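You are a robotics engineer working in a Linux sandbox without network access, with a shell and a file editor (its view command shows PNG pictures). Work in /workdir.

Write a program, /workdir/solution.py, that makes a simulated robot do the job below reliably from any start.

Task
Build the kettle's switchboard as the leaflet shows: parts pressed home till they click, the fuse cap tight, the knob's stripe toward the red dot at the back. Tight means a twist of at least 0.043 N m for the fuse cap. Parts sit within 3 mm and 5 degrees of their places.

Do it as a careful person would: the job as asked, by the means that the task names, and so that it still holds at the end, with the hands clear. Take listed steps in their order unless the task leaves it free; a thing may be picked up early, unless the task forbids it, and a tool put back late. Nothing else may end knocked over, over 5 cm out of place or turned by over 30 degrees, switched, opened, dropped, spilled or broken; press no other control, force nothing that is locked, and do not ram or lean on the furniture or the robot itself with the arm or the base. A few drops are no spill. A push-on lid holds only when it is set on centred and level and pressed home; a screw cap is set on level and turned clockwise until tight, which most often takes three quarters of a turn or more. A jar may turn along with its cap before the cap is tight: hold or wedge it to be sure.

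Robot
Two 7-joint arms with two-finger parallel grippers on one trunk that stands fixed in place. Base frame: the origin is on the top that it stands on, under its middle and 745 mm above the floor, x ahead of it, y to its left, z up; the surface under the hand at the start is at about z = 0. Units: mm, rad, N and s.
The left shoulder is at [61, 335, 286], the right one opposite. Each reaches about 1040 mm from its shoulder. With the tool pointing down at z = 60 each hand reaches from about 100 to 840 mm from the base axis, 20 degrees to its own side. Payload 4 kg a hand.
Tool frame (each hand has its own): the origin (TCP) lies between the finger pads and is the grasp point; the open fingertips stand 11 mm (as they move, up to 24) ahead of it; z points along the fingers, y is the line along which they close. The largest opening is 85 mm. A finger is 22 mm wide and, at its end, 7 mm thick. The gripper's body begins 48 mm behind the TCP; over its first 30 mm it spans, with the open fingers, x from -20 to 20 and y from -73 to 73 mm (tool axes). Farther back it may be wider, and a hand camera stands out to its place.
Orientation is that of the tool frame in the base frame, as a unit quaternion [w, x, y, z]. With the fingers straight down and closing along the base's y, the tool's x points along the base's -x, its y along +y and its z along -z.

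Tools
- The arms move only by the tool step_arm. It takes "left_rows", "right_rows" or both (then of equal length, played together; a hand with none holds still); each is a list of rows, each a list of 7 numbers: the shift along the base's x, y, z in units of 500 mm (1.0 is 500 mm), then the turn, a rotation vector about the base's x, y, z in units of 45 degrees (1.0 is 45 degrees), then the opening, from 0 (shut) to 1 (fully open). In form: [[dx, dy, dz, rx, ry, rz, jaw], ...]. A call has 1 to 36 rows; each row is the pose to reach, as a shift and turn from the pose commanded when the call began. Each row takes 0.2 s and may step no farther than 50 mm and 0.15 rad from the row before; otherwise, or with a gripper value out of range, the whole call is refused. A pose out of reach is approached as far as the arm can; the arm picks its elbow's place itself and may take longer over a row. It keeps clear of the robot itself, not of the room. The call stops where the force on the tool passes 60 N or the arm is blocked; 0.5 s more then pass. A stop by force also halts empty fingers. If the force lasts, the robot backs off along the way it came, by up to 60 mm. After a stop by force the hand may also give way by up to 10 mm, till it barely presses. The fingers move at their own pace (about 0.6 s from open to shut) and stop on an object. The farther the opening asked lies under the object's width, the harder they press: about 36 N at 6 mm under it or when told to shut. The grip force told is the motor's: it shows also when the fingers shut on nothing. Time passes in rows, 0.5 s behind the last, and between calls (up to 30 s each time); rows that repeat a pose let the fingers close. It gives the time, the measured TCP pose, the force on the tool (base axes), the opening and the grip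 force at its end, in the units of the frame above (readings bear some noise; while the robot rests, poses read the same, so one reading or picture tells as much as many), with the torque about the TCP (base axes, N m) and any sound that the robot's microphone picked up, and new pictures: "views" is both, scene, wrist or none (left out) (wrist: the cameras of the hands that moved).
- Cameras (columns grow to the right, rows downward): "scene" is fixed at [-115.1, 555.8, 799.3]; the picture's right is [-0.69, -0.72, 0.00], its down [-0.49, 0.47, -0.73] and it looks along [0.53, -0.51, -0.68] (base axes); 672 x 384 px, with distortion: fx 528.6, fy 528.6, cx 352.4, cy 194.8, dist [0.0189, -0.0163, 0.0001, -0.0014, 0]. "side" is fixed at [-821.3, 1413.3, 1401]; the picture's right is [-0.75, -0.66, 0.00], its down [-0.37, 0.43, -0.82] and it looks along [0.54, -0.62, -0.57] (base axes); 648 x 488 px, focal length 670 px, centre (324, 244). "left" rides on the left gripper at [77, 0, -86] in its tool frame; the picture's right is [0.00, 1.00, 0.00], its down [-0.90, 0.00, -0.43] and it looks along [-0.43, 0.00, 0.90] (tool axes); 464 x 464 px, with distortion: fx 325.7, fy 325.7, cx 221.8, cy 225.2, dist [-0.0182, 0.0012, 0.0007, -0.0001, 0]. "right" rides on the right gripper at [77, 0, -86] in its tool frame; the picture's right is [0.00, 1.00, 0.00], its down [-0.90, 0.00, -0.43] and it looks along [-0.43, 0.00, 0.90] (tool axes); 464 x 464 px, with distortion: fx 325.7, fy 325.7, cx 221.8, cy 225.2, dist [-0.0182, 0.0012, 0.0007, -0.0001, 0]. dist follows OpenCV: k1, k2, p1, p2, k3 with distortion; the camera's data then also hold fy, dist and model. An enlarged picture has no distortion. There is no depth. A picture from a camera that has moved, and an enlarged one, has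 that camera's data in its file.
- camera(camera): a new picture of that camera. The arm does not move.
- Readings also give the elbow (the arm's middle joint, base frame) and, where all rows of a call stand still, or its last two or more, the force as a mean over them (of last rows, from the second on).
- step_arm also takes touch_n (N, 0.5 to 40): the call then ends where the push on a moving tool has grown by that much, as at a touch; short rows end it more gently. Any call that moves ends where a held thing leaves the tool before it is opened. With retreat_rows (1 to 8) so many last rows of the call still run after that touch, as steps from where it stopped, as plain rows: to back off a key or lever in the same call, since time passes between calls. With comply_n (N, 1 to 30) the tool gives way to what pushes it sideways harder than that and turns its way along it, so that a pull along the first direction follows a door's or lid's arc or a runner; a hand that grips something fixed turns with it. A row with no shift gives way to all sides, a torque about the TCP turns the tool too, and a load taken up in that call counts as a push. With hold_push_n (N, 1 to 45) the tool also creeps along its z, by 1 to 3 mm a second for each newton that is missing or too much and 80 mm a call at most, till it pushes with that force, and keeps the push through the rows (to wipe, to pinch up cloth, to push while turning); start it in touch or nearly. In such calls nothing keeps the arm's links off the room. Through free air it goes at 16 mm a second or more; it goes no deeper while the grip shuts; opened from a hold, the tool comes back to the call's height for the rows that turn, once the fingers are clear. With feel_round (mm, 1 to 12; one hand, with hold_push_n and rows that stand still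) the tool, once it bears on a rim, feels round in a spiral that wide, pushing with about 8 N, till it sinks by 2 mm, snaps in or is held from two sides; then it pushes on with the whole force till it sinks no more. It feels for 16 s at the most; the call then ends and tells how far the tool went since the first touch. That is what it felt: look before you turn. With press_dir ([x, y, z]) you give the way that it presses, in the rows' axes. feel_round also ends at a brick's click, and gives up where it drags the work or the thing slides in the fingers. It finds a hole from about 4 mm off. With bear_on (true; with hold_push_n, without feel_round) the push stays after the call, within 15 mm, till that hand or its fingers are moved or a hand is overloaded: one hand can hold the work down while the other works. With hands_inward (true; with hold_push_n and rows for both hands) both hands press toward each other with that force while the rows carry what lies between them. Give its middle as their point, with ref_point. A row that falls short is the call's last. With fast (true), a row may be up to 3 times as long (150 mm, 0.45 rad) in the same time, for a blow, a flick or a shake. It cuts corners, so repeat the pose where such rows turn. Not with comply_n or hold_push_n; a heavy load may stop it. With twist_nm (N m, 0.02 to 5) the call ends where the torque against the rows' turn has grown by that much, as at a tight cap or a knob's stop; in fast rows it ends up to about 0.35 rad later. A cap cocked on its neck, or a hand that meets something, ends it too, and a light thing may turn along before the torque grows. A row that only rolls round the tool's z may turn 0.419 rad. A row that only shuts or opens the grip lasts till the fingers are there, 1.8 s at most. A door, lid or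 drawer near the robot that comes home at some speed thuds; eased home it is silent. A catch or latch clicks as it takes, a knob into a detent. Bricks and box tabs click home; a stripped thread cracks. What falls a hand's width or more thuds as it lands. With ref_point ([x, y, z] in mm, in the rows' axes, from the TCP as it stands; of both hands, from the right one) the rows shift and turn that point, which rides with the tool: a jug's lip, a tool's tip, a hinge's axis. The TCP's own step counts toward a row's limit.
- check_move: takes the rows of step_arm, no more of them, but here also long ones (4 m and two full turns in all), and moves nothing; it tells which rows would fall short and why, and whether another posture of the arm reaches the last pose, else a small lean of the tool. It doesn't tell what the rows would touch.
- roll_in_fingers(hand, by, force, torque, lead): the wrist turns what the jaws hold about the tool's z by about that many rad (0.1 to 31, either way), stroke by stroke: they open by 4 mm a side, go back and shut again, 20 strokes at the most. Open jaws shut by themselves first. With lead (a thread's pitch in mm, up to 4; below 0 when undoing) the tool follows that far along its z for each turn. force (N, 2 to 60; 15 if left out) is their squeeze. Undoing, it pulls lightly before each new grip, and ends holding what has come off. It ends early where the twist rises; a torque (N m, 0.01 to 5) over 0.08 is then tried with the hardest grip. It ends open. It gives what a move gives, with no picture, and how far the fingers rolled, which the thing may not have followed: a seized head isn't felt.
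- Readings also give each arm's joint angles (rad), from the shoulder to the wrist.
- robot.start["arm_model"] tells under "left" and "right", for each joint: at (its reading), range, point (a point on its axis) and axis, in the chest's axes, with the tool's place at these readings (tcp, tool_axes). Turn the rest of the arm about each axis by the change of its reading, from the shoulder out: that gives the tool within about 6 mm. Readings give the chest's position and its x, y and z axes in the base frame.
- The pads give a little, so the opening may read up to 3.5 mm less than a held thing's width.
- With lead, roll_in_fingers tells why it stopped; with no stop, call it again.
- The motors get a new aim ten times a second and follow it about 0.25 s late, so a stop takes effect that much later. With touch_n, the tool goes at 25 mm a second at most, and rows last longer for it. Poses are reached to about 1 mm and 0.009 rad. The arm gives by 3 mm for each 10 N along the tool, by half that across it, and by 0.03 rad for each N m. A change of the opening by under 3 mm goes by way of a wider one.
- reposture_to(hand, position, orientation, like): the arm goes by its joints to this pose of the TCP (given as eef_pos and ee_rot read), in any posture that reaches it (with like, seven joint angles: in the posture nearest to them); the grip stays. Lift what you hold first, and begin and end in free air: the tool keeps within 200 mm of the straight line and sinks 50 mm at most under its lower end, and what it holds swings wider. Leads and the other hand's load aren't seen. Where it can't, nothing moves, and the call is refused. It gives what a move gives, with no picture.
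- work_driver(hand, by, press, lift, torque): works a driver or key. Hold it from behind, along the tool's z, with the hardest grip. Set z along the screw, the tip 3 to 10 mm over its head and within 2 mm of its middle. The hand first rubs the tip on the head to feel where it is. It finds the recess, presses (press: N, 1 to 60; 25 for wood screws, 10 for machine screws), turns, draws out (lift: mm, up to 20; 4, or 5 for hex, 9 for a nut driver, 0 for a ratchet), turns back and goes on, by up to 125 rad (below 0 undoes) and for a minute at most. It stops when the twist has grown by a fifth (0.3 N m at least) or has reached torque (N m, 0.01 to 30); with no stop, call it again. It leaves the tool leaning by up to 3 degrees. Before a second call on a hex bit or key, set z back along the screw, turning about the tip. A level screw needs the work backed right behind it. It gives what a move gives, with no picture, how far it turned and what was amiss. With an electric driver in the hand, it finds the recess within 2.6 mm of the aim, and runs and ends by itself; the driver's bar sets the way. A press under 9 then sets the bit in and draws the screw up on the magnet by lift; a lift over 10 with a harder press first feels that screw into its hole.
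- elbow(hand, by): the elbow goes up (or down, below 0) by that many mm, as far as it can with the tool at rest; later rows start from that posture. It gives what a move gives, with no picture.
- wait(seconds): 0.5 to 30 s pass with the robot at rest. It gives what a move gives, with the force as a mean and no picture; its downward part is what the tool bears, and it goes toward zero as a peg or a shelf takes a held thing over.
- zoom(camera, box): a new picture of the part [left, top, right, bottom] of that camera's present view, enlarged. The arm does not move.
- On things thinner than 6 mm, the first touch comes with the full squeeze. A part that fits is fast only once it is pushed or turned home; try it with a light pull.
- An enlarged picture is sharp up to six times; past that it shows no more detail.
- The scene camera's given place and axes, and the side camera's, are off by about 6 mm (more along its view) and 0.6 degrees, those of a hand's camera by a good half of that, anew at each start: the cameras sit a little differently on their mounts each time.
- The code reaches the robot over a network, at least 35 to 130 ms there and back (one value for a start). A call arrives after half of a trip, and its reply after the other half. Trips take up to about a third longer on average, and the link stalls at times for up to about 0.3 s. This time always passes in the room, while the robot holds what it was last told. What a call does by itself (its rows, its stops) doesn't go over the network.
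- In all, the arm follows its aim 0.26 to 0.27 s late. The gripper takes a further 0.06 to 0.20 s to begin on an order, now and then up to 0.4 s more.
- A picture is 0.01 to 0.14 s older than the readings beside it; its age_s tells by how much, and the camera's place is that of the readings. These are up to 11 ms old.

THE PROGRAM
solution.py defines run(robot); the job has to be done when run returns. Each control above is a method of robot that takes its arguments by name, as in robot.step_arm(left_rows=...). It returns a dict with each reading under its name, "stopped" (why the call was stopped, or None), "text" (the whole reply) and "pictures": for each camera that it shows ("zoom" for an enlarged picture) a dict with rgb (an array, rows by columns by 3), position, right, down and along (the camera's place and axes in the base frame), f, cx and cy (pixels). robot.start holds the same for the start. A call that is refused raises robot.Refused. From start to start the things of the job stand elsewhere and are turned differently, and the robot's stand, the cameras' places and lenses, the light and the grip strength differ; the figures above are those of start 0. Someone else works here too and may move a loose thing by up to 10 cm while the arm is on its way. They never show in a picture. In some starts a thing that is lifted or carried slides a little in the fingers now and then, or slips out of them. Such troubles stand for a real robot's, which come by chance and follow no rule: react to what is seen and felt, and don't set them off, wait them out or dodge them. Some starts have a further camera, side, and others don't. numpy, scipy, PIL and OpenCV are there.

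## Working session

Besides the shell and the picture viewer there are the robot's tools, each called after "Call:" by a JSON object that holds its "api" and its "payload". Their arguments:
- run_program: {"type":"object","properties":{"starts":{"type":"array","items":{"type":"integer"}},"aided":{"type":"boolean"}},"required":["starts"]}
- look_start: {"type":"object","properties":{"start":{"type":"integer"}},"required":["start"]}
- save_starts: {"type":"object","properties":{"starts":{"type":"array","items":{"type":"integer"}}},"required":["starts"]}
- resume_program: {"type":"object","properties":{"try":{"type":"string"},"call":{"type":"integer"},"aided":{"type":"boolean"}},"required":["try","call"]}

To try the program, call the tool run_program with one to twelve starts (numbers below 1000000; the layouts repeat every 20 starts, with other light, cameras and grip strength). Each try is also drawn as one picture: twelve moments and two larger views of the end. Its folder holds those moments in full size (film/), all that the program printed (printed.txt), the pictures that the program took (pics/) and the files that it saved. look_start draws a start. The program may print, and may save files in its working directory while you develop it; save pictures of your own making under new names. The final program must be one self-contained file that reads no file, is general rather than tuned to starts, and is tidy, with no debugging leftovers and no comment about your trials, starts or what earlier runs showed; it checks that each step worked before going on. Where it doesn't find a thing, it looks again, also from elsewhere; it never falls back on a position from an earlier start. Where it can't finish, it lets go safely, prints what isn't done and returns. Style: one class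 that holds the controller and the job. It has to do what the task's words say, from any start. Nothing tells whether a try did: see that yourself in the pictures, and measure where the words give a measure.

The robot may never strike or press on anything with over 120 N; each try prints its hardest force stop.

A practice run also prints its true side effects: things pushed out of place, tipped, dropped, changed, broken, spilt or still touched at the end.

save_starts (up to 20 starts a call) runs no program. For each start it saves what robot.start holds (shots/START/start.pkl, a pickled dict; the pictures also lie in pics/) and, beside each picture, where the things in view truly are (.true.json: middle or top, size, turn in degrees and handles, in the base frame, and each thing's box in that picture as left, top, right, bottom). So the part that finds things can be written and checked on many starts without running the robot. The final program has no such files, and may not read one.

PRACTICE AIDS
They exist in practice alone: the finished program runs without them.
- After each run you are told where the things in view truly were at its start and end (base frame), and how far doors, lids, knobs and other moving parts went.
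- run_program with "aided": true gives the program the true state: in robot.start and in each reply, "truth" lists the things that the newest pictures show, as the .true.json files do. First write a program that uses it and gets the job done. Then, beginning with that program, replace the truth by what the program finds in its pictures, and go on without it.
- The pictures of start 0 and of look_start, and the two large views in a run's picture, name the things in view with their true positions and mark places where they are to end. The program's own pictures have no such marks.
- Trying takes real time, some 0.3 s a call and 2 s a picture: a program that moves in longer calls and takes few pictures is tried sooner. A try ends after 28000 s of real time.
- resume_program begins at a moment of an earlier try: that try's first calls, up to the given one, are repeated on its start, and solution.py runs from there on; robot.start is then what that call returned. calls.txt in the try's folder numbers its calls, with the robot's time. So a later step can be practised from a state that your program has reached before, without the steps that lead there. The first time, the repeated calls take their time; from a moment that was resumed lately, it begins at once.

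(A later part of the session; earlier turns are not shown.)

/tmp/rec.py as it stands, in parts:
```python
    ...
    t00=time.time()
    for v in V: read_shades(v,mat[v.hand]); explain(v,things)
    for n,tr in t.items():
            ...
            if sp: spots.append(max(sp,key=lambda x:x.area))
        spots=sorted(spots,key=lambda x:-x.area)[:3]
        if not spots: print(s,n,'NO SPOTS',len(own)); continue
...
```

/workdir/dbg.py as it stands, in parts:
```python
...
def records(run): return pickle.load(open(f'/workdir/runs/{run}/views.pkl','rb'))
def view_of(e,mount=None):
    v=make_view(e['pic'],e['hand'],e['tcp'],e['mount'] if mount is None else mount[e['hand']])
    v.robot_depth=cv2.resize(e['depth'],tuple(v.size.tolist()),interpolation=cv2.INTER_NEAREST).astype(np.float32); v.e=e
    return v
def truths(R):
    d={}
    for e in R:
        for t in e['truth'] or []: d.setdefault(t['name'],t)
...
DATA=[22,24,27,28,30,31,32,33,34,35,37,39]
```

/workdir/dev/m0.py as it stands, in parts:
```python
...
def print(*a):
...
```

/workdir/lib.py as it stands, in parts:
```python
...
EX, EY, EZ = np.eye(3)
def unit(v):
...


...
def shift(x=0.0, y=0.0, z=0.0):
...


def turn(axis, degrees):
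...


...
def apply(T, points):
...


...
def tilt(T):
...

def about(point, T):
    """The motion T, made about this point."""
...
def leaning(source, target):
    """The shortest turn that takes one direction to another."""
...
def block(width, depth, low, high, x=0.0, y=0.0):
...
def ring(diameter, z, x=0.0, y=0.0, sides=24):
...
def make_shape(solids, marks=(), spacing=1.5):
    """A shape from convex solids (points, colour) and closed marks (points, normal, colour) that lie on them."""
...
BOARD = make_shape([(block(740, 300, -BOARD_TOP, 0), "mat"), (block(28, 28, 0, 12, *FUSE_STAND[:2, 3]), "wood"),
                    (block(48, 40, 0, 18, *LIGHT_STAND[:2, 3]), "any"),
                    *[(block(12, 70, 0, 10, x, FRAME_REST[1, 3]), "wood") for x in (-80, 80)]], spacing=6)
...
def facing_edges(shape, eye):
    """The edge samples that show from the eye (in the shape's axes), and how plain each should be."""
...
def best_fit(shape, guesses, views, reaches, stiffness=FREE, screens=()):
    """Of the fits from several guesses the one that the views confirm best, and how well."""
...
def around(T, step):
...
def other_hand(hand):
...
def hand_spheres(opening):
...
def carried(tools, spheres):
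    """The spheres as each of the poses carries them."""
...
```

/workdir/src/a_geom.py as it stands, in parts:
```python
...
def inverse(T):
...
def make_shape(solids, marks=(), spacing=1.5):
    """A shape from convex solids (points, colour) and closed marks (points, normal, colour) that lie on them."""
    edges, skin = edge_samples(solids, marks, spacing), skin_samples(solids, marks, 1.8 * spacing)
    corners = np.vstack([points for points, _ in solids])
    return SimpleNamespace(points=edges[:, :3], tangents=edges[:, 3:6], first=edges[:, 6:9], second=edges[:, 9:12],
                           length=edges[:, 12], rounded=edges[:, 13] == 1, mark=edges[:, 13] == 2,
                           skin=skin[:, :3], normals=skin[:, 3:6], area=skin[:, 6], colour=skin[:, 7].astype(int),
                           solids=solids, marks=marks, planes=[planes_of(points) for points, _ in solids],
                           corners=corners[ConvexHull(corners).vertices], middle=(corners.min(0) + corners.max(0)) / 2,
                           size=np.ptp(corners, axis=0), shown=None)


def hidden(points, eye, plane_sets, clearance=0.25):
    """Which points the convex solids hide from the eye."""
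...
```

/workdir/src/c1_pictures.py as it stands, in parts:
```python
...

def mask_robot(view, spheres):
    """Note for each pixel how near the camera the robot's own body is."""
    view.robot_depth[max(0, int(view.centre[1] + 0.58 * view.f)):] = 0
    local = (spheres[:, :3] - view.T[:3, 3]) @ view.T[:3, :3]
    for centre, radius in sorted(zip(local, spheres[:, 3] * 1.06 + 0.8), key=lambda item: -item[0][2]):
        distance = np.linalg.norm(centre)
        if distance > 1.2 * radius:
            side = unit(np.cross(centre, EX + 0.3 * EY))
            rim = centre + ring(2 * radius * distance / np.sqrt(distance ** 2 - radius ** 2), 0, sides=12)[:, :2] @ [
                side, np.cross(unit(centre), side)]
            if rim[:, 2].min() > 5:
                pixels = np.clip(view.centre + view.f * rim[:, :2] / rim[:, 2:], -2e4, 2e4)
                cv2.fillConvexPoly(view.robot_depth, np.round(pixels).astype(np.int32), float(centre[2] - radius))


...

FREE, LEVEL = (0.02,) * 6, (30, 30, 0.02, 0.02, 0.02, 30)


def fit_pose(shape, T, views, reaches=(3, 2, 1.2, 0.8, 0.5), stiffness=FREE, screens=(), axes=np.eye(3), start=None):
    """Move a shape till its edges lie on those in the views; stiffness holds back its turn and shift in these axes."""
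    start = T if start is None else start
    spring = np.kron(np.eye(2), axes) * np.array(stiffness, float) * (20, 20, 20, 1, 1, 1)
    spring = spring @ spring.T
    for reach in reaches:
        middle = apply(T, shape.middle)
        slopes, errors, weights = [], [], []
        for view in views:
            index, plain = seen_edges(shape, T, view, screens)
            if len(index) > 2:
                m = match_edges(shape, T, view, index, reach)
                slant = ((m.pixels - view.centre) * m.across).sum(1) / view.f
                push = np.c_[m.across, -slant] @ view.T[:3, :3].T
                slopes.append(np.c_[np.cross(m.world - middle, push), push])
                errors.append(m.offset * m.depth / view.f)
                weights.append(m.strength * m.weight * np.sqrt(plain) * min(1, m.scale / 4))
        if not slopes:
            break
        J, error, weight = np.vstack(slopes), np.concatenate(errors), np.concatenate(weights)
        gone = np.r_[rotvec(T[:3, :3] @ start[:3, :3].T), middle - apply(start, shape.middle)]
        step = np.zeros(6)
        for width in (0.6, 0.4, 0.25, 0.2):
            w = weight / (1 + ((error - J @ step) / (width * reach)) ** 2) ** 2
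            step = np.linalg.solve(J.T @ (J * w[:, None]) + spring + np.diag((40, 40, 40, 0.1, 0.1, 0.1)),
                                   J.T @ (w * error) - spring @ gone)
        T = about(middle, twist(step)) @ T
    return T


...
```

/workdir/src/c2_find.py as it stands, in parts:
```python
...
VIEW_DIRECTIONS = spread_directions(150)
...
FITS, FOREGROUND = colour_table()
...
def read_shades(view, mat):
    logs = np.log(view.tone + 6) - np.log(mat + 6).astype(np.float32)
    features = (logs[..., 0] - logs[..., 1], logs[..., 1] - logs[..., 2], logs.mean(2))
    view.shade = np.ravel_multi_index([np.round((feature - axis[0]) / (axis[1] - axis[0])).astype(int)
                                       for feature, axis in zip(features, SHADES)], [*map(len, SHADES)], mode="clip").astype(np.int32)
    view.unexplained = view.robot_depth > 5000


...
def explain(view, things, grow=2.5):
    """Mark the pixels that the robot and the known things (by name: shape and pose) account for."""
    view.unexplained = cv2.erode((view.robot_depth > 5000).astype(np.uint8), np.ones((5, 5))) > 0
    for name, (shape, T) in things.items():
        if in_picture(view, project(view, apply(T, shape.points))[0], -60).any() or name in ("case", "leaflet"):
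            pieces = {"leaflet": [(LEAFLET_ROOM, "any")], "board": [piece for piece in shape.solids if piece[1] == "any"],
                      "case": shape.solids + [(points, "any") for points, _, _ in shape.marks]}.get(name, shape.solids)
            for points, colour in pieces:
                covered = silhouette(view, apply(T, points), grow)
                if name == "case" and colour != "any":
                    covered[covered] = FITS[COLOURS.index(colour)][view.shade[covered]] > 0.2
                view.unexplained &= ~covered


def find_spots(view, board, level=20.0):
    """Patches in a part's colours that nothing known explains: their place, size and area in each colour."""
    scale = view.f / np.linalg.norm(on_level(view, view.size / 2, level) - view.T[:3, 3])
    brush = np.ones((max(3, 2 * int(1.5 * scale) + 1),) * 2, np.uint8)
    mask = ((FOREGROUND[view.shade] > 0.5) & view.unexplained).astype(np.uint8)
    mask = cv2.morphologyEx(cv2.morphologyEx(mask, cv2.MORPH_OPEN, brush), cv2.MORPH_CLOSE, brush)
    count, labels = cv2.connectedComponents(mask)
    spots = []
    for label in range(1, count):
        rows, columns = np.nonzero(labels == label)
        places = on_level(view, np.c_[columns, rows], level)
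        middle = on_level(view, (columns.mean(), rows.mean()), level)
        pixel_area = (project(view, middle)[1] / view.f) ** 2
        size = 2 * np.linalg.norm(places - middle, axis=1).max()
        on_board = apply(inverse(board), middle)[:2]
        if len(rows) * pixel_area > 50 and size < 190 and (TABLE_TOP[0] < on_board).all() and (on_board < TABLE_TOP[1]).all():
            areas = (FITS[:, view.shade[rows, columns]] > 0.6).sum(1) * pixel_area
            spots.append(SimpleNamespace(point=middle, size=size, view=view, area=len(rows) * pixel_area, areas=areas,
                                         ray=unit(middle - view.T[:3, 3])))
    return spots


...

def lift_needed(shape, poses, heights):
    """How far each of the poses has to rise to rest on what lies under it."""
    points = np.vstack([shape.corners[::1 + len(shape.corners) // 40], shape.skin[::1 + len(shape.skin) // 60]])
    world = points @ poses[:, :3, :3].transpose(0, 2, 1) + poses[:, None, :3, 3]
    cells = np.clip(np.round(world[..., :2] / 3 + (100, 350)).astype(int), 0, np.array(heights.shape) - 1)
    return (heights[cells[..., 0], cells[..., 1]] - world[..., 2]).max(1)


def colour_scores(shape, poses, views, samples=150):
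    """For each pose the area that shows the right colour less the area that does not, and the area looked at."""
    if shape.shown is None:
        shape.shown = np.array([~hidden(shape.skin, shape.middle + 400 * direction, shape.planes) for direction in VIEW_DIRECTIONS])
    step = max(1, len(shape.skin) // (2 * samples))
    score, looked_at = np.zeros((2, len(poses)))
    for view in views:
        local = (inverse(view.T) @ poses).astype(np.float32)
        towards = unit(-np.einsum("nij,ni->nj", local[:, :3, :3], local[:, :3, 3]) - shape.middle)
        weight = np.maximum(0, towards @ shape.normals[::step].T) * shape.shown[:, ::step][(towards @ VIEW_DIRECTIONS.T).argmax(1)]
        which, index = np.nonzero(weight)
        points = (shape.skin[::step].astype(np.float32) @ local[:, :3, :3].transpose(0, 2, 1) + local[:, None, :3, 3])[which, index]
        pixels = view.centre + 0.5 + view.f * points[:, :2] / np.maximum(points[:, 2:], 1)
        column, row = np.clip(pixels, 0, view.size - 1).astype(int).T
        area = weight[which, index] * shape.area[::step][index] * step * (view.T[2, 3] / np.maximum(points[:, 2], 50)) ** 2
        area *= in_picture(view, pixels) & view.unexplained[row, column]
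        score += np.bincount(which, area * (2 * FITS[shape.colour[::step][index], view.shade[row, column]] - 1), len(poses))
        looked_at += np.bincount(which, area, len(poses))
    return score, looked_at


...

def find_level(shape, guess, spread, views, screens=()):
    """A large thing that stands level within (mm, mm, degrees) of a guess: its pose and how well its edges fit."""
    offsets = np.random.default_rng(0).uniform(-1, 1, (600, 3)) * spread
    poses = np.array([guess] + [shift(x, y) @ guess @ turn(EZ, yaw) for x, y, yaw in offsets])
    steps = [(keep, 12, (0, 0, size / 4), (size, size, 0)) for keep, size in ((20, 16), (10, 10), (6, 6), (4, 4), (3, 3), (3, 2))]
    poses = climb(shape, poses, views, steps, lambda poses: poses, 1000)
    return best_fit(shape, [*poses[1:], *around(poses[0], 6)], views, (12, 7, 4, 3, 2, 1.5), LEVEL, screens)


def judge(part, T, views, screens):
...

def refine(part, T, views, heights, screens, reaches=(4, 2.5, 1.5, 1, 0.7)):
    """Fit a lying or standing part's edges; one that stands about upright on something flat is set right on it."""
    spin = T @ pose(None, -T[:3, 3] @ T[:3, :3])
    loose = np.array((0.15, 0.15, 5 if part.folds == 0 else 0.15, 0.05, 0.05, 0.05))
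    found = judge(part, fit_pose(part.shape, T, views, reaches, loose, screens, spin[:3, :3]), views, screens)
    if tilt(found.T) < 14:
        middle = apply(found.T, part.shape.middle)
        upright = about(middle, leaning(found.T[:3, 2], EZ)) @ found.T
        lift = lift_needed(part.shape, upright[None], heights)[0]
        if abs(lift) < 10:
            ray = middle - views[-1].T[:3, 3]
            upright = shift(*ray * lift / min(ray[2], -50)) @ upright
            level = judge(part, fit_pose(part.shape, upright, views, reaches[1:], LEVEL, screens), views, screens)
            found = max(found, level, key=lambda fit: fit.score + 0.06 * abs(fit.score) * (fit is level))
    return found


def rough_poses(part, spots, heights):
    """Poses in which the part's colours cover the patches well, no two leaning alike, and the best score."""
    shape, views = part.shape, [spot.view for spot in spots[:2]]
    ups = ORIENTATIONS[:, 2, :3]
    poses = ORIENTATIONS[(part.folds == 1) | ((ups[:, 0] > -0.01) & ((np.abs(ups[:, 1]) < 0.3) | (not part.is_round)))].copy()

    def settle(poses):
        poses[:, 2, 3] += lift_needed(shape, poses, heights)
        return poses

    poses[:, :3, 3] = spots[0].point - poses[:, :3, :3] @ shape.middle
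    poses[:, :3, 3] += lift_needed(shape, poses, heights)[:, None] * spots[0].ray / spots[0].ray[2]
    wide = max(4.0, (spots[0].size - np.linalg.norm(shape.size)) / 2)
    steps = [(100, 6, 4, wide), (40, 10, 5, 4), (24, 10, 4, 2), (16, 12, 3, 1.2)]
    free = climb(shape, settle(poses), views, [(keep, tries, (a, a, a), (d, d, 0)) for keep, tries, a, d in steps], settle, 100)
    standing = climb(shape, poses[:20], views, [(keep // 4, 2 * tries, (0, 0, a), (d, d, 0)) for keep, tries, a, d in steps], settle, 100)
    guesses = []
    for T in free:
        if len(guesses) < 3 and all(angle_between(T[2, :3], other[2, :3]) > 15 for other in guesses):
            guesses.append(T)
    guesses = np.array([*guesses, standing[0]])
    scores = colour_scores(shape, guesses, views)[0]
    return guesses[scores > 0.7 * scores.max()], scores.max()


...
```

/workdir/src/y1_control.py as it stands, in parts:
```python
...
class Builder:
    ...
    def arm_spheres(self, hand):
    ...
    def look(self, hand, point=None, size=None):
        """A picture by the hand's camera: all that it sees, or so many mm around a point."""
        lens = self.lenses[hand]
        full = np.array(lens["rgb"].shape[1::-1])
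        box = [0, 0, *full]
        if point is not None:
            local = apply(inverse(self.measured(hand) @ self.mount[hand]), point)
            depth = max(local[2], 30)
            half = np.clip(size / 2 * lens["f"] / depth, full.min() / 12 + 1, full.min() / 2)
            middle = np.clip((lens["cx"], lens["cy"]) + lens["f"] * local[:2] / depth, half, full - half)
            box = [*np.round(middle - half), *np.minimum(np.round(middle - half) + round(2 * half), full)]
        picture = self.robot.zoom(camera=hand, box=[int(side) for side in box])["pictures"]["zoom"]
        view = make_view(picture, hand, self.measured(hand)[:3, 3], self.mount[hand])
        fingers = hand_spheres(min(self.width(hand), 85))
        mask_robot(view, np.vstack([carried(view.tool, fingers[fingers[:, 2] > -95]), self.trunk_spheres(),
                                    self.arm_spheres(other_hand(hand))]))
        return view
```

View /tmp/m.png

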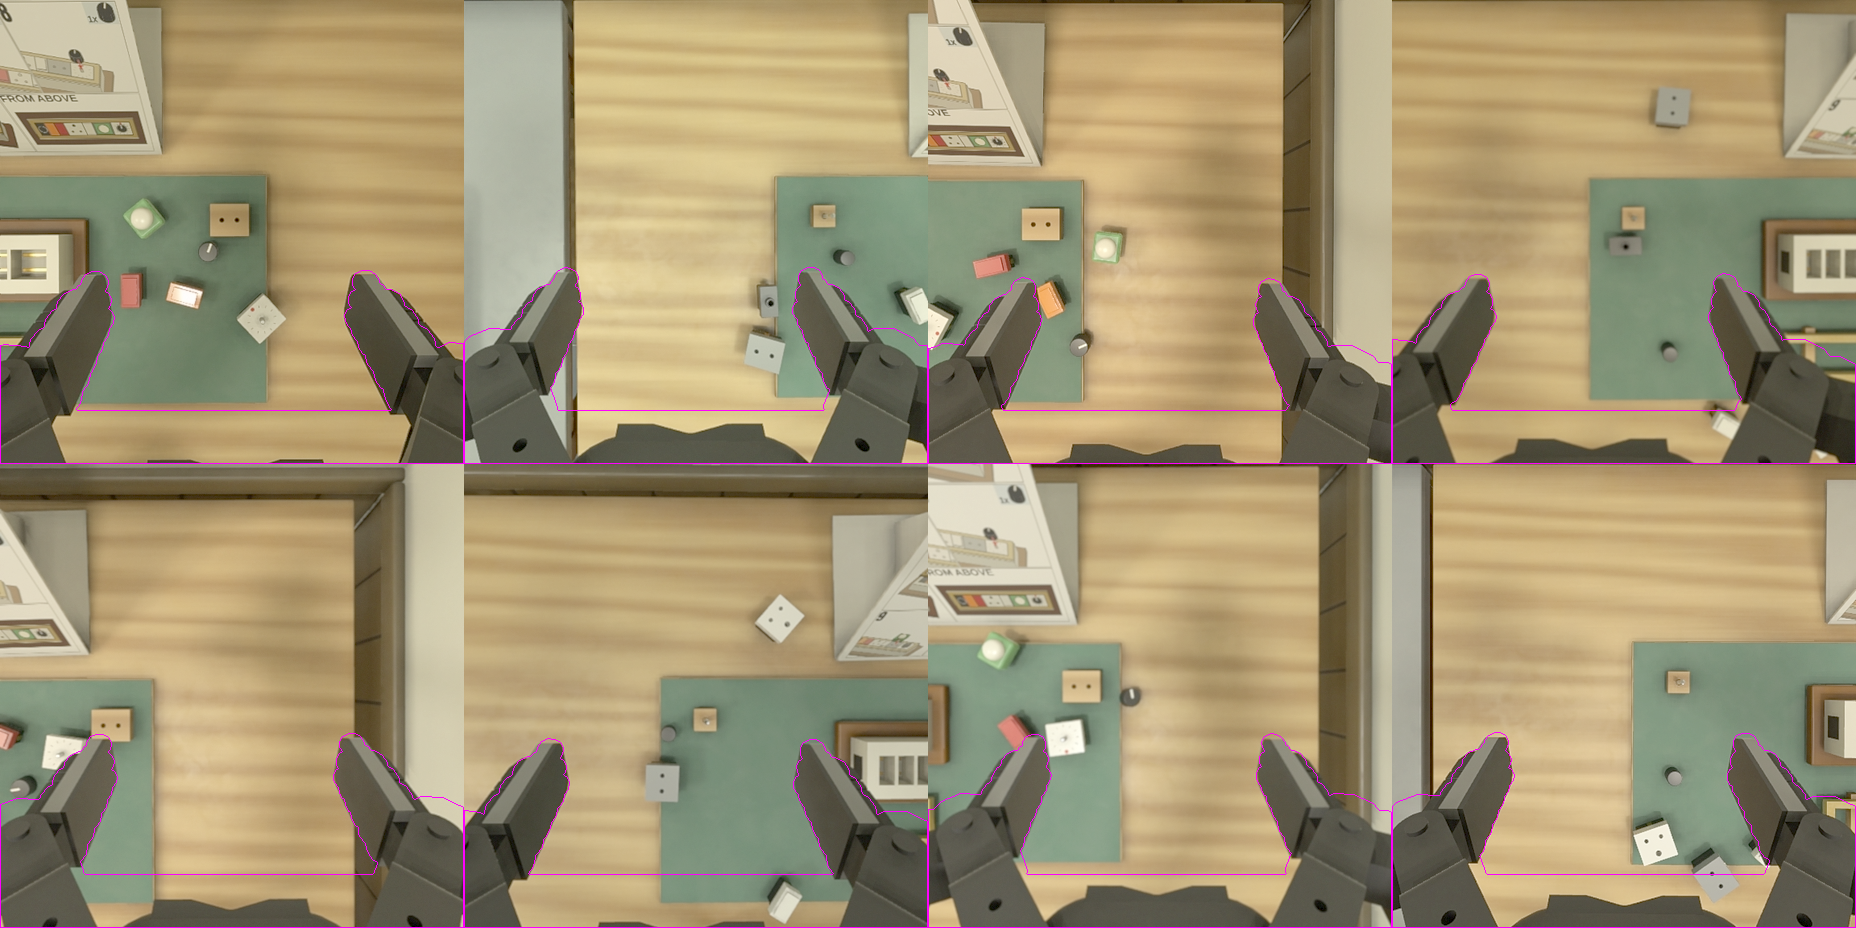

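```bash
cd /workdir; python3 - <<'E'
p='src/c1_pictures.py'; s=open(p).read()
s=s.replace('def mask_robot(view, spheres):','def mask_robot(view, spheres, margin):').replace('spheres[:, 3] * 1.06 + 0.8','spheres[:, 3] * 1.06 + margin')
s=s.replace('''stiffness=FREE, screens=(), axes=np.eye(3), start=None):''','''stiffness=FREE, screens=(), axes=np.eye(3), start=None):''')
s=s.replace("FREE, LEVEL = (0.02,) * 6, (30, 30, 0.02, 0.02, 0.02, 30)","FREE, RESTING, LEVEL = (0.02,) * 6, (0.15, 0.15, 0.15, 0.02, 0.02, 1.5), (30, 30, 0.02, 0.02, 0.02, 30)")
open(p,'w').write(s)
p='src/c2_find.py'; s=open(p).read()
s=s.replace("view.unexplained = cv2.erode((view.robot_depth > 5000).astype(np.uint8), np.ones((5, 5))) > 0","view.unexplained = view.robot_depth > 5000")
s=s.replace('''    count, labels = cv2.connectedComponents(mask)
''','''    count, labels = cv2.connectedComponents(mask)
    rim = cv2.dilate(np.pad(view.robot_depth < 5000, 1, constant_values=True).astype(np.uint8), brush)[1:-1, 1:-1]
''')
s=s.replace("ray=unit(middle - view.T[:3, 3])))","ray=unit(middle - view.T[:3, 3]), whole=not rim[rows, columns].any()))")
a=s.index('def lift_needed'); b=s.index('def colour_scores')
s=s[:a]+'''def height_under(heights, points):
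    cells = np.clip(np.round(points[..., :2] / 3 + (100, 350)).astype(int), 0, np.array(heights.shape) - 1)
    return heights[cells[..., 0], cells[..., 1]]


def lift_needed(shape, poses, heights):
    """How far each of the poses has to rise to rest on what lies under it."""
    points = np.vstack([shape.corners[::1 + len(shape.corners) // 40], shape.skin[::1 + len(shape.skin) // 60]])
    world = points @ poses[:, :3, :3].transpose(0, 2, 1) + poses[:, None, :3, 3]
    return (height_under(heights, world) - world[..., 2]).max(1)


'''+s[b:]
a=s.index('def refine'); b=s.index('def rough_poses')
s=s[:a]+'''def refine(part, T, views, heights, screens, reaches=(4, 2.5, 1.5, 1, 0.7)):
    """Fit a lying or standing part's edges; one that stands about upright is set right on what is under it."""
    found = judge(part, fit_pose(part.shape, T, views, reaches, RESTING, screens), views, screens)
    if tilt(found.T) < 14:
        middle = apply(found.T, part.shape.middle)
        upright = about(middle, leaning(found.T[:3, 2], EZ)) @ found.T
        lifts = height_under(heights, middle + ring(10, 0, sides=4)) - upright[2, 3]
        lift, ray = min(lifts, key=abs), middle - views[0].T[:3, 3]
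        if abs(lift) < 7:
            upright = shift(*ray * lift / min(ray[2], -50)) @ upright
            level = judge(part, fit_pose(part.shape, upright, views, reaches[1:], LEVEL, screens), views, screens)
            if level.score > (0.75 if tilt(found.T) < 7 else 0.94) * found.score:
                return level
    return found


def clearest(spots):
    """The two or three best of the patches that show one thing from different places."""
    whole = [spot for spot in spots if spot.whole]
    return sorted(whole or spots, key=lambda spot: -spot.area)[:3]


'''+s[b:]
open(p,'w').write(s)
p='src/y1_control.py'; s=open(p).read()
s=s.replace("self.arm_spheres(other_hand(hand))]))\n        return view","self.arm_spheres(other_hand(hand))]), 1.0 if self.held else 2.5)\n        return view")
open(p,'w').write(s)
p='/tmp/rec.py'; s=open(p).read()
s=s.replace("    for v in V: read_shades","    f=hand_spheres(85)\n    for v in V: mask_robot(v,carried(v.tool,f[f[:,2]>-95]),2.5); read_shades").replace("spots=sorted(spots,key=lambda x:-x.area)[:3]","spots=clearest(spots)")
open(p,'w').write(s)
E
cat > /tmp/r.sh <<'E'
export OMP_NUM_THREADS=1 OPENBLAS_NUM_THREADS=1; (python3 /tmp/rec.py 22 24 27 28 30 31 > /tmp/r1.txt 2>&1 & python3 /tmp/rec.py 32 33 34 35 37 39 > /tmp/r2.txt 2>&1; wait); cat /tmp/r1.txt /tmp/r2.txt
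python3 -c "
import cv2,numpy as np
a=cv2.imread('/tmp/m22.png'); b=cv2.imread('/tmp/m32.png'); cv2.imwrite('/tmp/m.png',np.vstack([a,b]))"
E
sh /tmp/r.sh
```

```text
22 fuse holder       3 OK  5.6s d=[-0.4  1.4  3.2] tilt 0/0 dyaw -180 sup 0.43 col 0.69 fuse ho:5324 timer k:2123
22 pilot lamp        2 OK  5.9s d=[0.7 0.7 2.7] tilt 0/0 dyaw 1 sup 0.53 col 0.59 pilot l:4065
22 red switch        2 OK  3.9s d=[-1.1  0.6  3.2] tilt 0/0 dyaw 180 sup 0.43 col 0.75 red swi:4714
22 white switch      2 OK  3.8s d=[-0.6 -0.4  3.2] tilt 0/0 dyaw -180 sup 0.51 col 0.85 white s:4731
22 timer knob        3 OK  2.9s d=[-0.9  1.7  2.7] tilt 0/0 dyaw -11 sup 0.49 col 0.78 timer k:3089 fuse ca:1892
22 night light       2 OK  2.8s d=[-0.8  0.1  3.2] tilt 0/0 dyaw 180 sup 0.67 col 0.82 night l:5895
22 time 46
24 red switch        1 OK  0.3s d=[-0.2 -1.   2.7] tilt 0/0 dyaw 0 sup 0.59 col 0.83 red swi:2852
24 white switch      2 OK  1.6s d=[-0.1  0.4  2.7] tilt 0/0 dyaw 0 sup 0.63 col 0.88 white s:5636
24 timer unit        2 OK  3.8s d=[ 0.  -0.4  2.7] tilt 0/0 dyaw 0 sup 0.81 col 0.88 timer u:9774 three-p:7378 white s:2851
24 fuse cap          2 OK  2.3s d=[0.2 2.3 2.2] tilt 0/0 dyaw -9 sup 0.49 col 0.81 fuse ca:1326 timer k:1106
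24 night light       2 OK  1.6s d=[0.8 0.8 2.7] tilt 0/0 dyaw -178 sup 0.48 col 0.72 night l:4281
24 time 24
27 fuse cap          3 OK  3.2s d=[1.1 0.4 1.6] tilt 0/0 dyaw 31 sup 0.48 col 0.44 fuse ca:1536 timer k:756
27 time 24
28 fuse holder       3 OK  1.3s d=[0.6 0.6 2.7] tilt 0/0 dyaw 180 sup 0.47 col 0.79 fuse ho:5938
28 red switch        3 OK  1.3s d=[-0.3 -0.   2.7] tilt 0/0 dyaw 180 sup 0.48 col 0.80 red swi:5318
28 white switch      2 OK  2.0s d=[0.4 0.3 2.7] tilt 0/0 dyaw -180 sup 0.56 col 0.84 white s:5244
28 two-pin socket    2 OK  2.2s d=[0.3 0.7 2.2] tilt 0/0 dyaw 0 sup 0.50 col 0.83 two-pin:5880
28 timer unit        2 OK  4.8s d=[ 0.6 -0.4  2.7] tilt 0/0 dyaw 0 sup 0.76 col 0.89 timer u:9085 three-p:6900 two-pin:5721
28 timer knob        2 OK  2.1s d=[-0.1  1.4  2.2] tilt 13/0 dyaw -2 sup 0.57 col 0.80 timer k:2111 fuse ca:1132
28 time 20
30 fuse holder       2 OK  3.0s d=[-0.8  0.5 -2.1] tilt 164/155 dyaw -1 sup 0.77 col 0.74 fuse ho:3012 white s:2343 fuse ca:804
30 night light       1 OK  0.3s d=[-0.5  1.3  0.4] tilt 141/135 dyaw -0 sup 0.60 col 0.65 night l:2098
30 time 26
31 time 16
32 time 37
33 pilot lamp        3 OK  2.0s d=[ 0.8 -1.1  2. ] tilt 0/0 dyaw -179 sup 0.44 col 0.72 pilot l:5601
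33 red switch        2 OK  2.0s d=[-0.1 -0.3  2.5] tilt 0/0 dyaw -0 sup 0.55 col 0.74 red swi:4794
33 white switch      2 OK  1.6s d=[ 0.8 -0.1  2.5] tilt 0/0 dyaw -2 sup 0.46 col 0.82 white s:4279
33 timer unit        1 OK  1.0s d=[ 0.8 -0.2  2.5] tilt 0/0 dyaw -0 sup 0.79 col 0.85 timer u:4605 three-p:3475
33 fuse cap          1 OK  0.9s d=[ 0.5 -0.8  4.2] tilt 166/0 dyaw -107 sup 0.56 col 0.87 fuse ca:814 timer k:754
33 night light       2 OK  1.3s d=[0.5 1.  2.1] tilt 9/0 dyaw -1 sup 0.57 col 0.79 night l:4864
33 time 20
34 red switch        2 OK  1.9s d=[ 0.3 -1.1  2.5] tilt 0/0 dyaw -0 sup 0.47 col 0.74 red swi:4338
34 white switch      3 OK  3.5s d=[-0.2 -0.3  2.5] tilt 0/0 dyaw -180 sup 0.53 col 0.80 white s:7481
34 night light       3 OK  1.7s d=[ 0.1 -0.2  2.5] tilt 0/0 dyaw -0 sup 0.44 col 0.77 night l:6589
34 time 28
35 fuse holder       2 OK  2.7s d=[ 1.6 -4.1  7.1] tilt 33/90 dyaw -10 sup 0.25 col 0.64 fuse ho:1927 timer k:1469 fuse ca:1101
35 red switch        1 OK  0.5s d=[1.1 0.2 6.5] tilt 7/0 dyaw 0 sup 0.60 col 0.85 red swi:2550
35 three-pin socket  3 OK  3.5s d=[-0.  -0.3 -0.2] tilt 1/0 dyaw -180 sup 0.58 col 0.84 three-p:10345 timer u:10305 white s:2070
35 white switch      3 OK  2.1s d=[1.5 0.3 4.4] tilt 0/0 dyaw -180 sup 0.46 col 0.75 white s:6490
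35 two-pin socket    2 OK  1.3s d=[ 1.7 -0.9  3.9] tilt 0/0 dyaw 179 sup 0.37 col 0.80 two-pin:4998
35 timer unit        2 OK  2.7s d=[0.3 1.7 4.4] tilt 0/0 dyaw 0 sup 0.58 col 0.74 timer u:5152 three-p:4940 white s:2911
35 fuse cap          3 OK  2.3s d=[-0.3 -2.5  3.9] tilt 0/0 dyaw 3 sup 0.37 col 0.61 fuse ca:1522 timer k:1048
35 night light       2 OK  1.6s d=[0.4 0.1 4.4] tilt 0/0 dyaw 1 sup 0.39 col 0.65 night l:3443
35 time 22
37 fuse holder       2 OK  2.7s d=[6.9 2.4 0.5] tilt 159/0 dyaw 1 sup 0.31 col 0.53 fuse ho:2111 timer k:1384 fuse ca:1234
37 red switch        2 OK  0.9s d=[-0.1 -0.2  2.6] tilt 0/0 dyaw -180 sup 0.61 col 0.84 red swi:5648
37 three-pin socket  2 OK  4.4s d=[ 0.4 -0.5  1.3] tilt 17/18 dyaw 0 sup 0.74 col 0.82 three-p:9113 timer u:8682 two-pin:8388
37 white switch      2 OK  2.8s d=[ 0.1 -0.5  2.6] tilt 0/0 dyaw -1 sup 0.52 col 0.79 white s:4828
37 timer unit        1 OK  2.1s d=[1.3 0.5 2.7] tilt 21/19 dyaw -1 sup 0.72 col 0.79 timer u:4263 three-p:3309 white s:1712
37 night light       2 OK  2.4s d=[0.2 0.9 2.6] tilt 0/0 dyaw 0 sup 0.61 col 0.80 night l:5171
37 time 30
39 fuse holder       2 OK  2.5s d=[-0.6 -2.   3. ] tilt 94/84 dyaw 126 sup 0.38 col 0.68 fuse ho:3119 timer k:1289
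39 three-pin socket  2 OK  2.5s d=[ 0.  -0.7  0.7] tilt 12/12 dyaw 0 sup 0.71 col 0.83 three-p:7771 timer u:7090 two-pin:6153
39 white switch      2 OK  1.5s d=[0.7 1.2 2.8] tilt 0/0 dyaw 0 sup 0.47 col 0.72 white s:4233
39 fuse cap          1 OK  0.8s d=[1.4 1.3 2.3] tilt 0/0 dyaw -158 sup 0.63 col 0.70 fuse ca:717 timer k:647
39 time 18
```

```bash
cd /workdir; sed -i 's/(30, 30, 0.02, 0.02, 0.02, 30)/(1e3, 1e3, 0.02, 0.02, 0.02, 1e3)/' src/c1_pictures.py; sed -i 's/FREE, RESTING, LEVEL = (0.02,) \* 6, /FREE, RESTING, LEVEL = (0.02,) * 6, /' src/c1_pictures.py; python3 /tmp/big.py; sh /tmp/r.sh
```

```text
22 8.3 board [1.0, -0.8, -0.5] 0.52 case [0.1, 0.2, 0.1] 0.84 leaf [4.0, 0.7, -0.6] 0.5 frame [-0.5, 0.1, -0.0] 0.73
24 6.1 board [1.1, -0.1, -0.4] 0.49 case [0.4, 0.6, 0.1] 0.84 leaf [3.0, -0.6, 0.5] 0.8 frame [0.4, 0.4, 0.0] 0.7
27 6.4 board [3.1, 0.4, 0.0] 0.45 case [0.3, 0.3, 0.1] 0.82 leaf [2.4, -0.0, -0.1] 0.81 frame [0.9, 0.4, 0.1] 0.73
28 6.3 board [-0.7, -0.5, -0.1] 0.52 case [0.2, -0.0, 0.0] 0.83 leaf [3.1, -1.7, 0.4] 0.71 frame [0.7, 0.0, 0.0] 0.73
30 6.7 board [-1.9, 0.9, -0.1] 0.47 case [0.3, 0.6, -0.0] 0.7 leaf [1.3, 1.5, -0.4] 0.69 frame [0.5, 0.7, -0.0] 0.7
31 5.8 board [3.0, -0.1, -0.0] 0.55 case [-0.0, -0.1, -0.1] 0.71 leaf [1.3, -0.9, 0.0] 0.76 frame [0.7, -0.0, 0.0] 0.67
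32 3.9 board [2.9, 0.2, -0.0] 0.46 case [0.3, -0.0, -0.0] 0.83 leaf [3.1, -0.2, -0.2] 0.78 frame [0.7, 0.1, 0.0] 0.72
33 5.3 board [1.9, -0.7, -0.5] 0.44 case [0.1, -0.2, -0.0] 0.69 leaf [1.8, -1.2, 0.4] 0.72 frame [0.7, 0.1, -0.0] 0.69
34 3.7 board [2.5, 0.4, 0.0] 0.49 case [-0.1, 0.2, -0.0] 0.84 leaf [1.8, -0.2, 0.1] 0.82 frame [0.3, 0.3, 0.0] 0.78
35 4.4 board [2.8, 0.4, -0.1] 0.5 case [0.1, -0.0, -0.0] 0.81 leaf [2.0, -0.0, -0.1] 0.8 frame [0.3, -0.2, -0.1] 0.74
37 4.6 board [-1.3, -0.2, -0.3] 0.52 case [0.1, 0.1, 0.0] 0.74 leaf [19.7, 7.1, -2.1] 0.44 frame [0.4, 0.1, 0.0] 0.69
39 4.0 board [2.8, 0.1, -0.1] 0.51 case [0.2, 0.1, 0.0] 0.7 leaf [1.2, -0.0, -0.0] 0.72 frame [0.6, 0.3, -0.0] 0.72
22 time 24
24 fuse holder       3 OK  2.1s d=[ 0.7 -1.8 -0. ] tilt 0/0 dyaw 6 sup 0.42 col 0.70 fuse ho:5439 timer k:2274
24 two-pin socket    3 OK  1.4s d=[ 1.1 -0.7  5.7] tilt 25/15 dyaw -1 sup 0.38 col 0.73 two-pin:7828
24 time 17
27 fuse cap          3 OK  1.9s d=[ 0.6  0.1 -0.5] tilt 0/0 dyaw 75 sup 0.58 col 0.55 fuse ca:1985 timer k:883
27 time 18
28 time 17
30 fuse holder       2 OK  3.3s d=[-0.8  0.5 -1.8] tilt 165/155 dyaw -1 sup 0.75 col 0.74 fuse ho:2981 white s:2786 fuse ca:790
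30 night light       1 OK  0.8s d=[-0.5  1.3  0.4] tilt 141/135 dyaw -0 sup 0.60 col 0.65 night l:2098
30 time 45
31 three-pin socket  2 OK  4.2s d=[-0.9  0.4 -0.5] tilt 0/0 dyaw -0 sup 0.73 col 0.84 three-p:8743 timer u:7702 two-pin:6777
31 two-pin socket    1 OK  0.6s d=[-1.1  0.7  2.7] tilt 12/0 dyaw -180 sup 0.65 col 0.87 two-pin:3025
31 time 31
32 two-pin socket    2 OK  1.9s d=[ 2.1 -1.   3.6] tilt 22/17 dyaw -175 sup 0.45 col 0.75 two-pin:5553
32 time 21
33 fuse cap          1 OK  1.1s d=[ 0.1 -0.7  1.8] tilt 165/0 dyaw -113 sup 0.56 col 0.91 fuse ca:844 timer k:644
33 time 16
34 time 20
35 fuse holder       2 OK  1.5s d=[ 1.6 -4.1  7.1] tilt 33/90 dyaw -10 sup 0.25 col 0.64 fuse ho:1927 timer k:1469 fuse ca:1101
35 timer knob        2 OK  2.1s d=[-0.2  1.3  0. ] tilt 157/24 dyaw -86 sup 0.54 col 0.80 timer k:2054 fuse ca:1155
35 time 16
37 fuse holder       2 OK  1.9s d=[6.9 2.4 0.5] tilt 159/0 dyaw 1 sup 0.31 col 0.53 fuse ho:2111 timer k:1384 fuse ca:1234
37 time 32
39 fuse holder       2 OK  2.8s d=[-0.6 -2.   3. ] tilt 94/84 dyaw 126 sup 0.38 col 0.68 fuse ho:3119 timer k:1258
39 time 32
```

```bash
cd /workdir; python3 - <<'E'
p='src/a_geom.py'; s=open(p).read()
s=s.replace("size=np.ptp(corners, axis=0), shown=None)","size=np.ptp(corners, axis=0), skin_shown=None, edges_shown=None)")
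open(p,'w').write(s)
p='src/c2_find.py'; s=open(p).read()
s=s.replace('''    view.unexplained = view.robot_depth > 5000


def silhouette''','''    view.unexplained, view.slants = view.robot_depth > 5000, None


def edge_nearness(view):
    """For each of six slants how near each pixel is to an edge of that slant, from 0 to 1."""
    if view.slants is None:
        coarse = min(1.0, 1.8 * view.T[2, 3] / view.f)
        root = np.sqrt(cv2.resize(view.tone, None, fx=coarse, fy=coarse, interpolation=cv2.INTER_AREA) + 6)
        right, down = cv2.Sobel(root, -1, 1, 0), cv2.Sobel(root, -1, 0, 1)
        slopes = [np.linalg.norm(right * np.cos(a) + down * np.sin(a), axis=2) for a in np.arange(6, dtype=np.float32) * np.pi / 6]
        sharp = [np.maximum(0, slopes[k - 3] - 1.5 * slopes[k]) ** 2 for k in range(6)]
        view.slants = np.array([cv2.resize(cv2.GaussianBlur(s / (s + 4), (0, 0), 1.2), view.size) for s in sharp])
    return view.slants


def silhouette''')
a=s.index('def colour_scores'); b=s.index('def find_level')
s=s[:a]+'''def facing(shape, poses, view):
    """The poses in the camera's axes, and for each the direction from which the camera sees the shape."""
    if shape.skin_shown is None:
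        eyes = shape.middle + 400 * VIEW_DIRECTIONS
        shape.skin_shown = np.array([~hidden(shape.skin, eye, shape.planes) for eye in eyes])
        shape.edges_shown = np.array([np.bincount(*facing_edges(shape, eye), len(shape.points)) for eye in eyes])
    local = (inverse(view.T) @ poses).astype(np.float32)
    return local, unit(-np.einsum("nij,ni->nj", local[:, :3, :3], local[:, :3, 3]) - shape.middle)


def sighted(view, local, points, weights):
    """For rows of poses and weighted points: pose and point numbers, places, pixel rows and columns, and weights."""
    which, index = np.nonzero(weights)
    places = (points.astype(np.float32) @ local[:, :3, :3].transpose(0, 2, 1) + local[:, None, :3, 3])[which, index]
    column, row = (np.float32(view.centre + 0.5) + view.f * places[:, :2] / np.maximum(places[:, 2:], 1)).astype(int).T
    inside = (column >= 0) & (column < view.size[0]) & (row >= 0) & (row < view.size[1])
    row, column = row * inside, column * inside
    return which, index, places, row, column, weights[which, index] * (inside & view.unexplained[row, column])


def colour_scores(shape, poses, views, samples):
    """For each pose the area that shows the right colour less the area that does not, and the area looked at."""
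    step = max(1, len(shape.skin) // (2 * samples))
    score, looked_at = np.zeros((2, len(poses)))
    for view in views:
        local, towards = facing(shape, poses, view)
        weights = np.maximum(0, towards @ shape.normals[::step].T) * shape.skin_shown[:, ::step][(towards @ VIEW_DIRECTIONS.T).argmax(1)]
        which, index, places, row, column, area = sighted(view, local, shape.skin[::step], weights * shape.area[::step] * step)
        area *= (view.T[2, 3] / np.maximum(places[:, 2], 50)) ** 2
        score += np.bincount(which, area * (2 * FITS[shape.colour[::step][index], view.shade[row, column]] - 1), len(poses))
        looked_at += np.bincount(which, area, len(poses))
    return score, looked_at


def rough_scores(shape, poses, views, samples):
    """For each pose how well colours and edges fit."""
    step = max(1, len(shape.points) // (4 * samples))
    score = colour_scores(shape, poses, views, samples)[0]
    for view in views:
        local, towards = facing(shape, poses, view)
        weights = (shape.edges_shown * shape.length)[:, ::step][(towards @ VIEW_DIRECTIONS.T).argmax(1)] * step
        which, index, places, row, column, length = sighted(view, local, shape.points[::step], weights)
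        along = (shape.tangents[::step].astype(np.float32) @ local[:, :3, :3].transpose(0, 2, 1))[which, index]
        right, down = (along[:, :2] - places[:, :2] * along[:, 2:] / np.maximum(places[:, 2:], 1)).T
        nearness = edge_nearness(view)[np.round(np.arctan2(down, right) * 6 / np.pi).astype(int) % 6, row, column]
        score += np.bincount(which, length * np.hypot(right, down) * 14 * (nearness - 0.15), len(poses))
    return score


def climb(shape, poses, views, steps, settle, samples):
    """Shake the poses by the given (keep, tries, turn, shift) steps and keep for each what scores best."""
    random = np.random.default_rng(0)
    scores = rough_scores(shape, poses, views, samples)
    for keep, tries, turn_by, shift_by in steps:
        poses = poses[np.argsort(-scores)[:keep]]
        shaken = np.repeat(poses, tries, 0)
        noise = random.normal(size=(len(shaken), 6)) * np.r_[np.radians(turn_by), shift_by]
        noise[::tries] = 0
        middles = shaken[:, :3, :3] @ shape.middle + shaken[:, :3, 3] + noise[:, 3:]
        shaken[:, :3, :3] = Rotation.from_rotvec(noise[:, :3]).as_matrix() @ shaken[:, :3, :3]
        shaken[:, :3, 3] = middles - shaken[:, :3, :3] @ shape.middle
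        shaken = settle(shaken)
        table = rough_scores(shape, shaken, views, samples).reshape(-1, tries)
        poses, scores = shaken[np.arange(len(table)) * tries + table.argmax(1)], table.max(1)
    return poses[np.argsort(-scores)]


'''+s[b:]
s=s.replace("scores = colour_scores(shape, guesses, views)[0]","scores = rough_scores(shape, guesses, views, 200)")
s=s.replace("steps = [(100, 6, 4, wide), (40, 10, 5, 4), (24, 10, 4, 2), (16, 12, 3, 1.2)]","steps = [(120, 6, 4, wide), (60, 8, 5, 3), (30, 12, 4, 2), (16, 16, 3, 1.2), (8, 24, 2, 0.7)]")
open(p,'w').write(s)
E
python3 /tmp/big.py; sh /tmp/r.sh
```

```text
22 10.5 board [1.0, -0.8, -0.5] 0.52 case [0.1, 0.2, 0.1] 0.84 leaf [1.5, -0.4, 0.2] 0.72 frame [-0.5, 0.1, -0.0] 0.73
24 9.4 board [1.0, -0.1, -0.4] 0.49 case [0.4, 0.6, 0.1] 0.84 leaf [3.0, -0.6, 0.5] 0.8 frame [0.4, 0.4, 0.0] 0.7
27 13.5 board [3.1, 0.4, 0.0] 0.45 case [0.3, 0.3, 0.1] 0.82 leaf [2.4, -0.0, -0.1] 0.81 frame [0.9, 0.4, 0.1] 0.73
28 10.7 board [-0.8, -0.5, -0.1] 0.52 case [0.2, -0.0, 0.0] 0.83 leaf [3.1, -1.7, 0.4] 0.71 frame [0.7, 0.0, 0.0] 0.73
30 11.4 board [1.9, 1.3, 0.3] 0.47 case [0.3, 0.6, -0.0] 0.7 leaf [1.3, 1.5, -0.4] 0.69 frame [0.5, 0.7, -0.0] 0.7
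31 11.6 board [3.0, -0.1, -0.0] 0.55 case [-0.0, -0.1, -0.1] 0.72 leaf [1.3, -0.9, 0.0] 0.76 frame [0.7, -0.0, 0.0] 0.67
32 7.9 board [-1.0, 0.1, -0.2] 0.46 case [0.3, -0.0, -0.0] 0.83 leaf [3.1, -0.2, -0.2] 0.78 frame [0.7, 0.1, 0.0] 0.72
33 5.7 board [3.7, 0.1, 0.1] 0.54 case [0.1, -0.2, -0.0] 0.69 leaf [1.8, -1.2, 0.4] 0.72 frame [0.7, 0.1, -0.0] 0.69
34 5.3 board [2.5, 0.4, -0.0] 0.49 case [-0.1, 0.2, -0.0] 0.84 leaf [1.8, -0.2, 0.1] 0.82 frame [0.3, 0.3, 0.0] 0.78
35 5.2 board [2.8, 0.4, -0.1] 0.5 case [0.1, -0.0, -0.0] 0.81 leaf [2.0, -0.0, -0.1] 0.8 frame [0.3, -0.2, -0.1] 0.74
37 4.5 board [3.4, -0.3, 0.1] 0.58 case [0.1, 0.1, 0.0] 0.74 leaf [1.7, -1.3, -0.0] 0.71 frame [0.4, 0.1, 0.0] 0.69
39 7.7 board [2.8, 0.1, -0.1] 0.51 case [0.2, 0.1, 0.0] 0.7 leaf [1.2, -0.0, -0.0] 0.72 frame [0.6, 0.3, -0.0] 0.72
22 time 65
24 time 40
27 fuse cap          3 OK  7.2s d=[ 0.5  0.  -0.5] tilt 0/0 dyaw 165 sup 0.58 col 0.51 fuse ca:1945 timer k:862
27 time 42
28 time 29
30 fuse holder       2 OK  4.3s d=[-0.7  0.7  0.5] tilt 156/155 dyaw 180 sup 0.75 col 0.67 fuse ho:2988 white s:2735
30 time 33
31 two-pin socket    1 OK  1.4s d=[-2.7 -2.8  6.4] tilt 15/0 dyaw 2 sup 0.53 col 0.78 two-pin:2797
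31 time 32
32 time 51
33 fuse cap          1 OK  1.5s d=[ 0.2 -0.8  2. ] tilt 165/0 dyaw -130 sup 0.56 col 0.85 fuse ca:806 timer k:742 fuse ho:297
33 time 32
34 time 44
35 time 34
37 three-pin socket  2 OK  4.8s d=[ 0.2 -0.2  0.4] tilt 17/18 dyaw 0 sup 0.81 col 0.83 three-p:9812 timer u:8709 two-pin:8623
37 time 37
39 fuse cap          1 OK  1.3s d=[ 0.9  0.7 -0.5] tilt 0/0 dyaw -168 sup 0.65 col 0.68 fuse ca:728 timer k:669
39 time 34
```

```bash
cd /workdir; cat > /tmp/bd.py <<'E'
import sys; sys.path.insert(0,'/workdir')
from dbg import *
cal=pickle.load(open('/tmp/cal.pkl','rb')); big=pickle.load(open('/tmp/big.pkl','rb'))
rest=BOARD.solids[1:]
for s in DATA[::2]:
    R=records(f'018_start{s}'); t=truths(R); W=[view_of(e,cal[s][0]) for e in R if e['point'] is None][:8]
    c=t['green work board']['centre']; B=shift(c[0],c[1],9)@turn(EZ,-90); o=[]
    for inset in (1,2,3,4,5):
        sh=make_shape([(block(740-2*inset,300-2*inset,-1,0),'mat')]+rest,spacing=6)
        T,sup=best_fit(sh,around(B,3),W[2:4],(7,4,3,2,1.5),LEVEL); o.append(f'{inset}: {(T[:2,3]-c[:2]).round(1)} {sup:.2f}')
    print(s,' '.join(o))
E
python3 /tmp/bd.py
```

```text
22 1: [-0.7 -0.3] 0.64 2: [-0.1  0.1] 0.75 3: [0.3 0.4] 0.63 4: [1.9 0. ] 0.47 5: [2.8 0.1] 0.42
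27 1: [-0.5  0.4] 0.53 2: [0.8 0.3] 0.67 3: [ 1.3 -0. ] 0.62 4: [ 1.3 -0.4] 0.47 5: [3.4 0.2] 0.41
30 1: [1.2 1. ] 0.54 2: [0.6 0.9] 0.62 3: [0.8 0.7] 0.60 4: [0.8 0.1] 0.46 5: [1.2 0.1] 0.36
32 1: [-0.2  0. ] 0.58 2: [0.8 0.2] 0.71 3: [0.5 0.3] 0.61 4: [ 2.6 -0. ] 0.45 5: [3.7 0.1] 0.40
34 1: [-1.1  0.2] 0.56 2: [0.2 0.3] 0.74 3: [-0.1  0.5] 0.68 4: [1.8 0.3] 0.49 5: [2.8 0.3] 0.42
37 1: [-0.1 -0.1] 0.61 2: [0.1 0.2] 0.68 3: [0.8 0.3] 0.62 4: [1.9 0.1] 0.48 5: [2.9 0.1] 0.45
```

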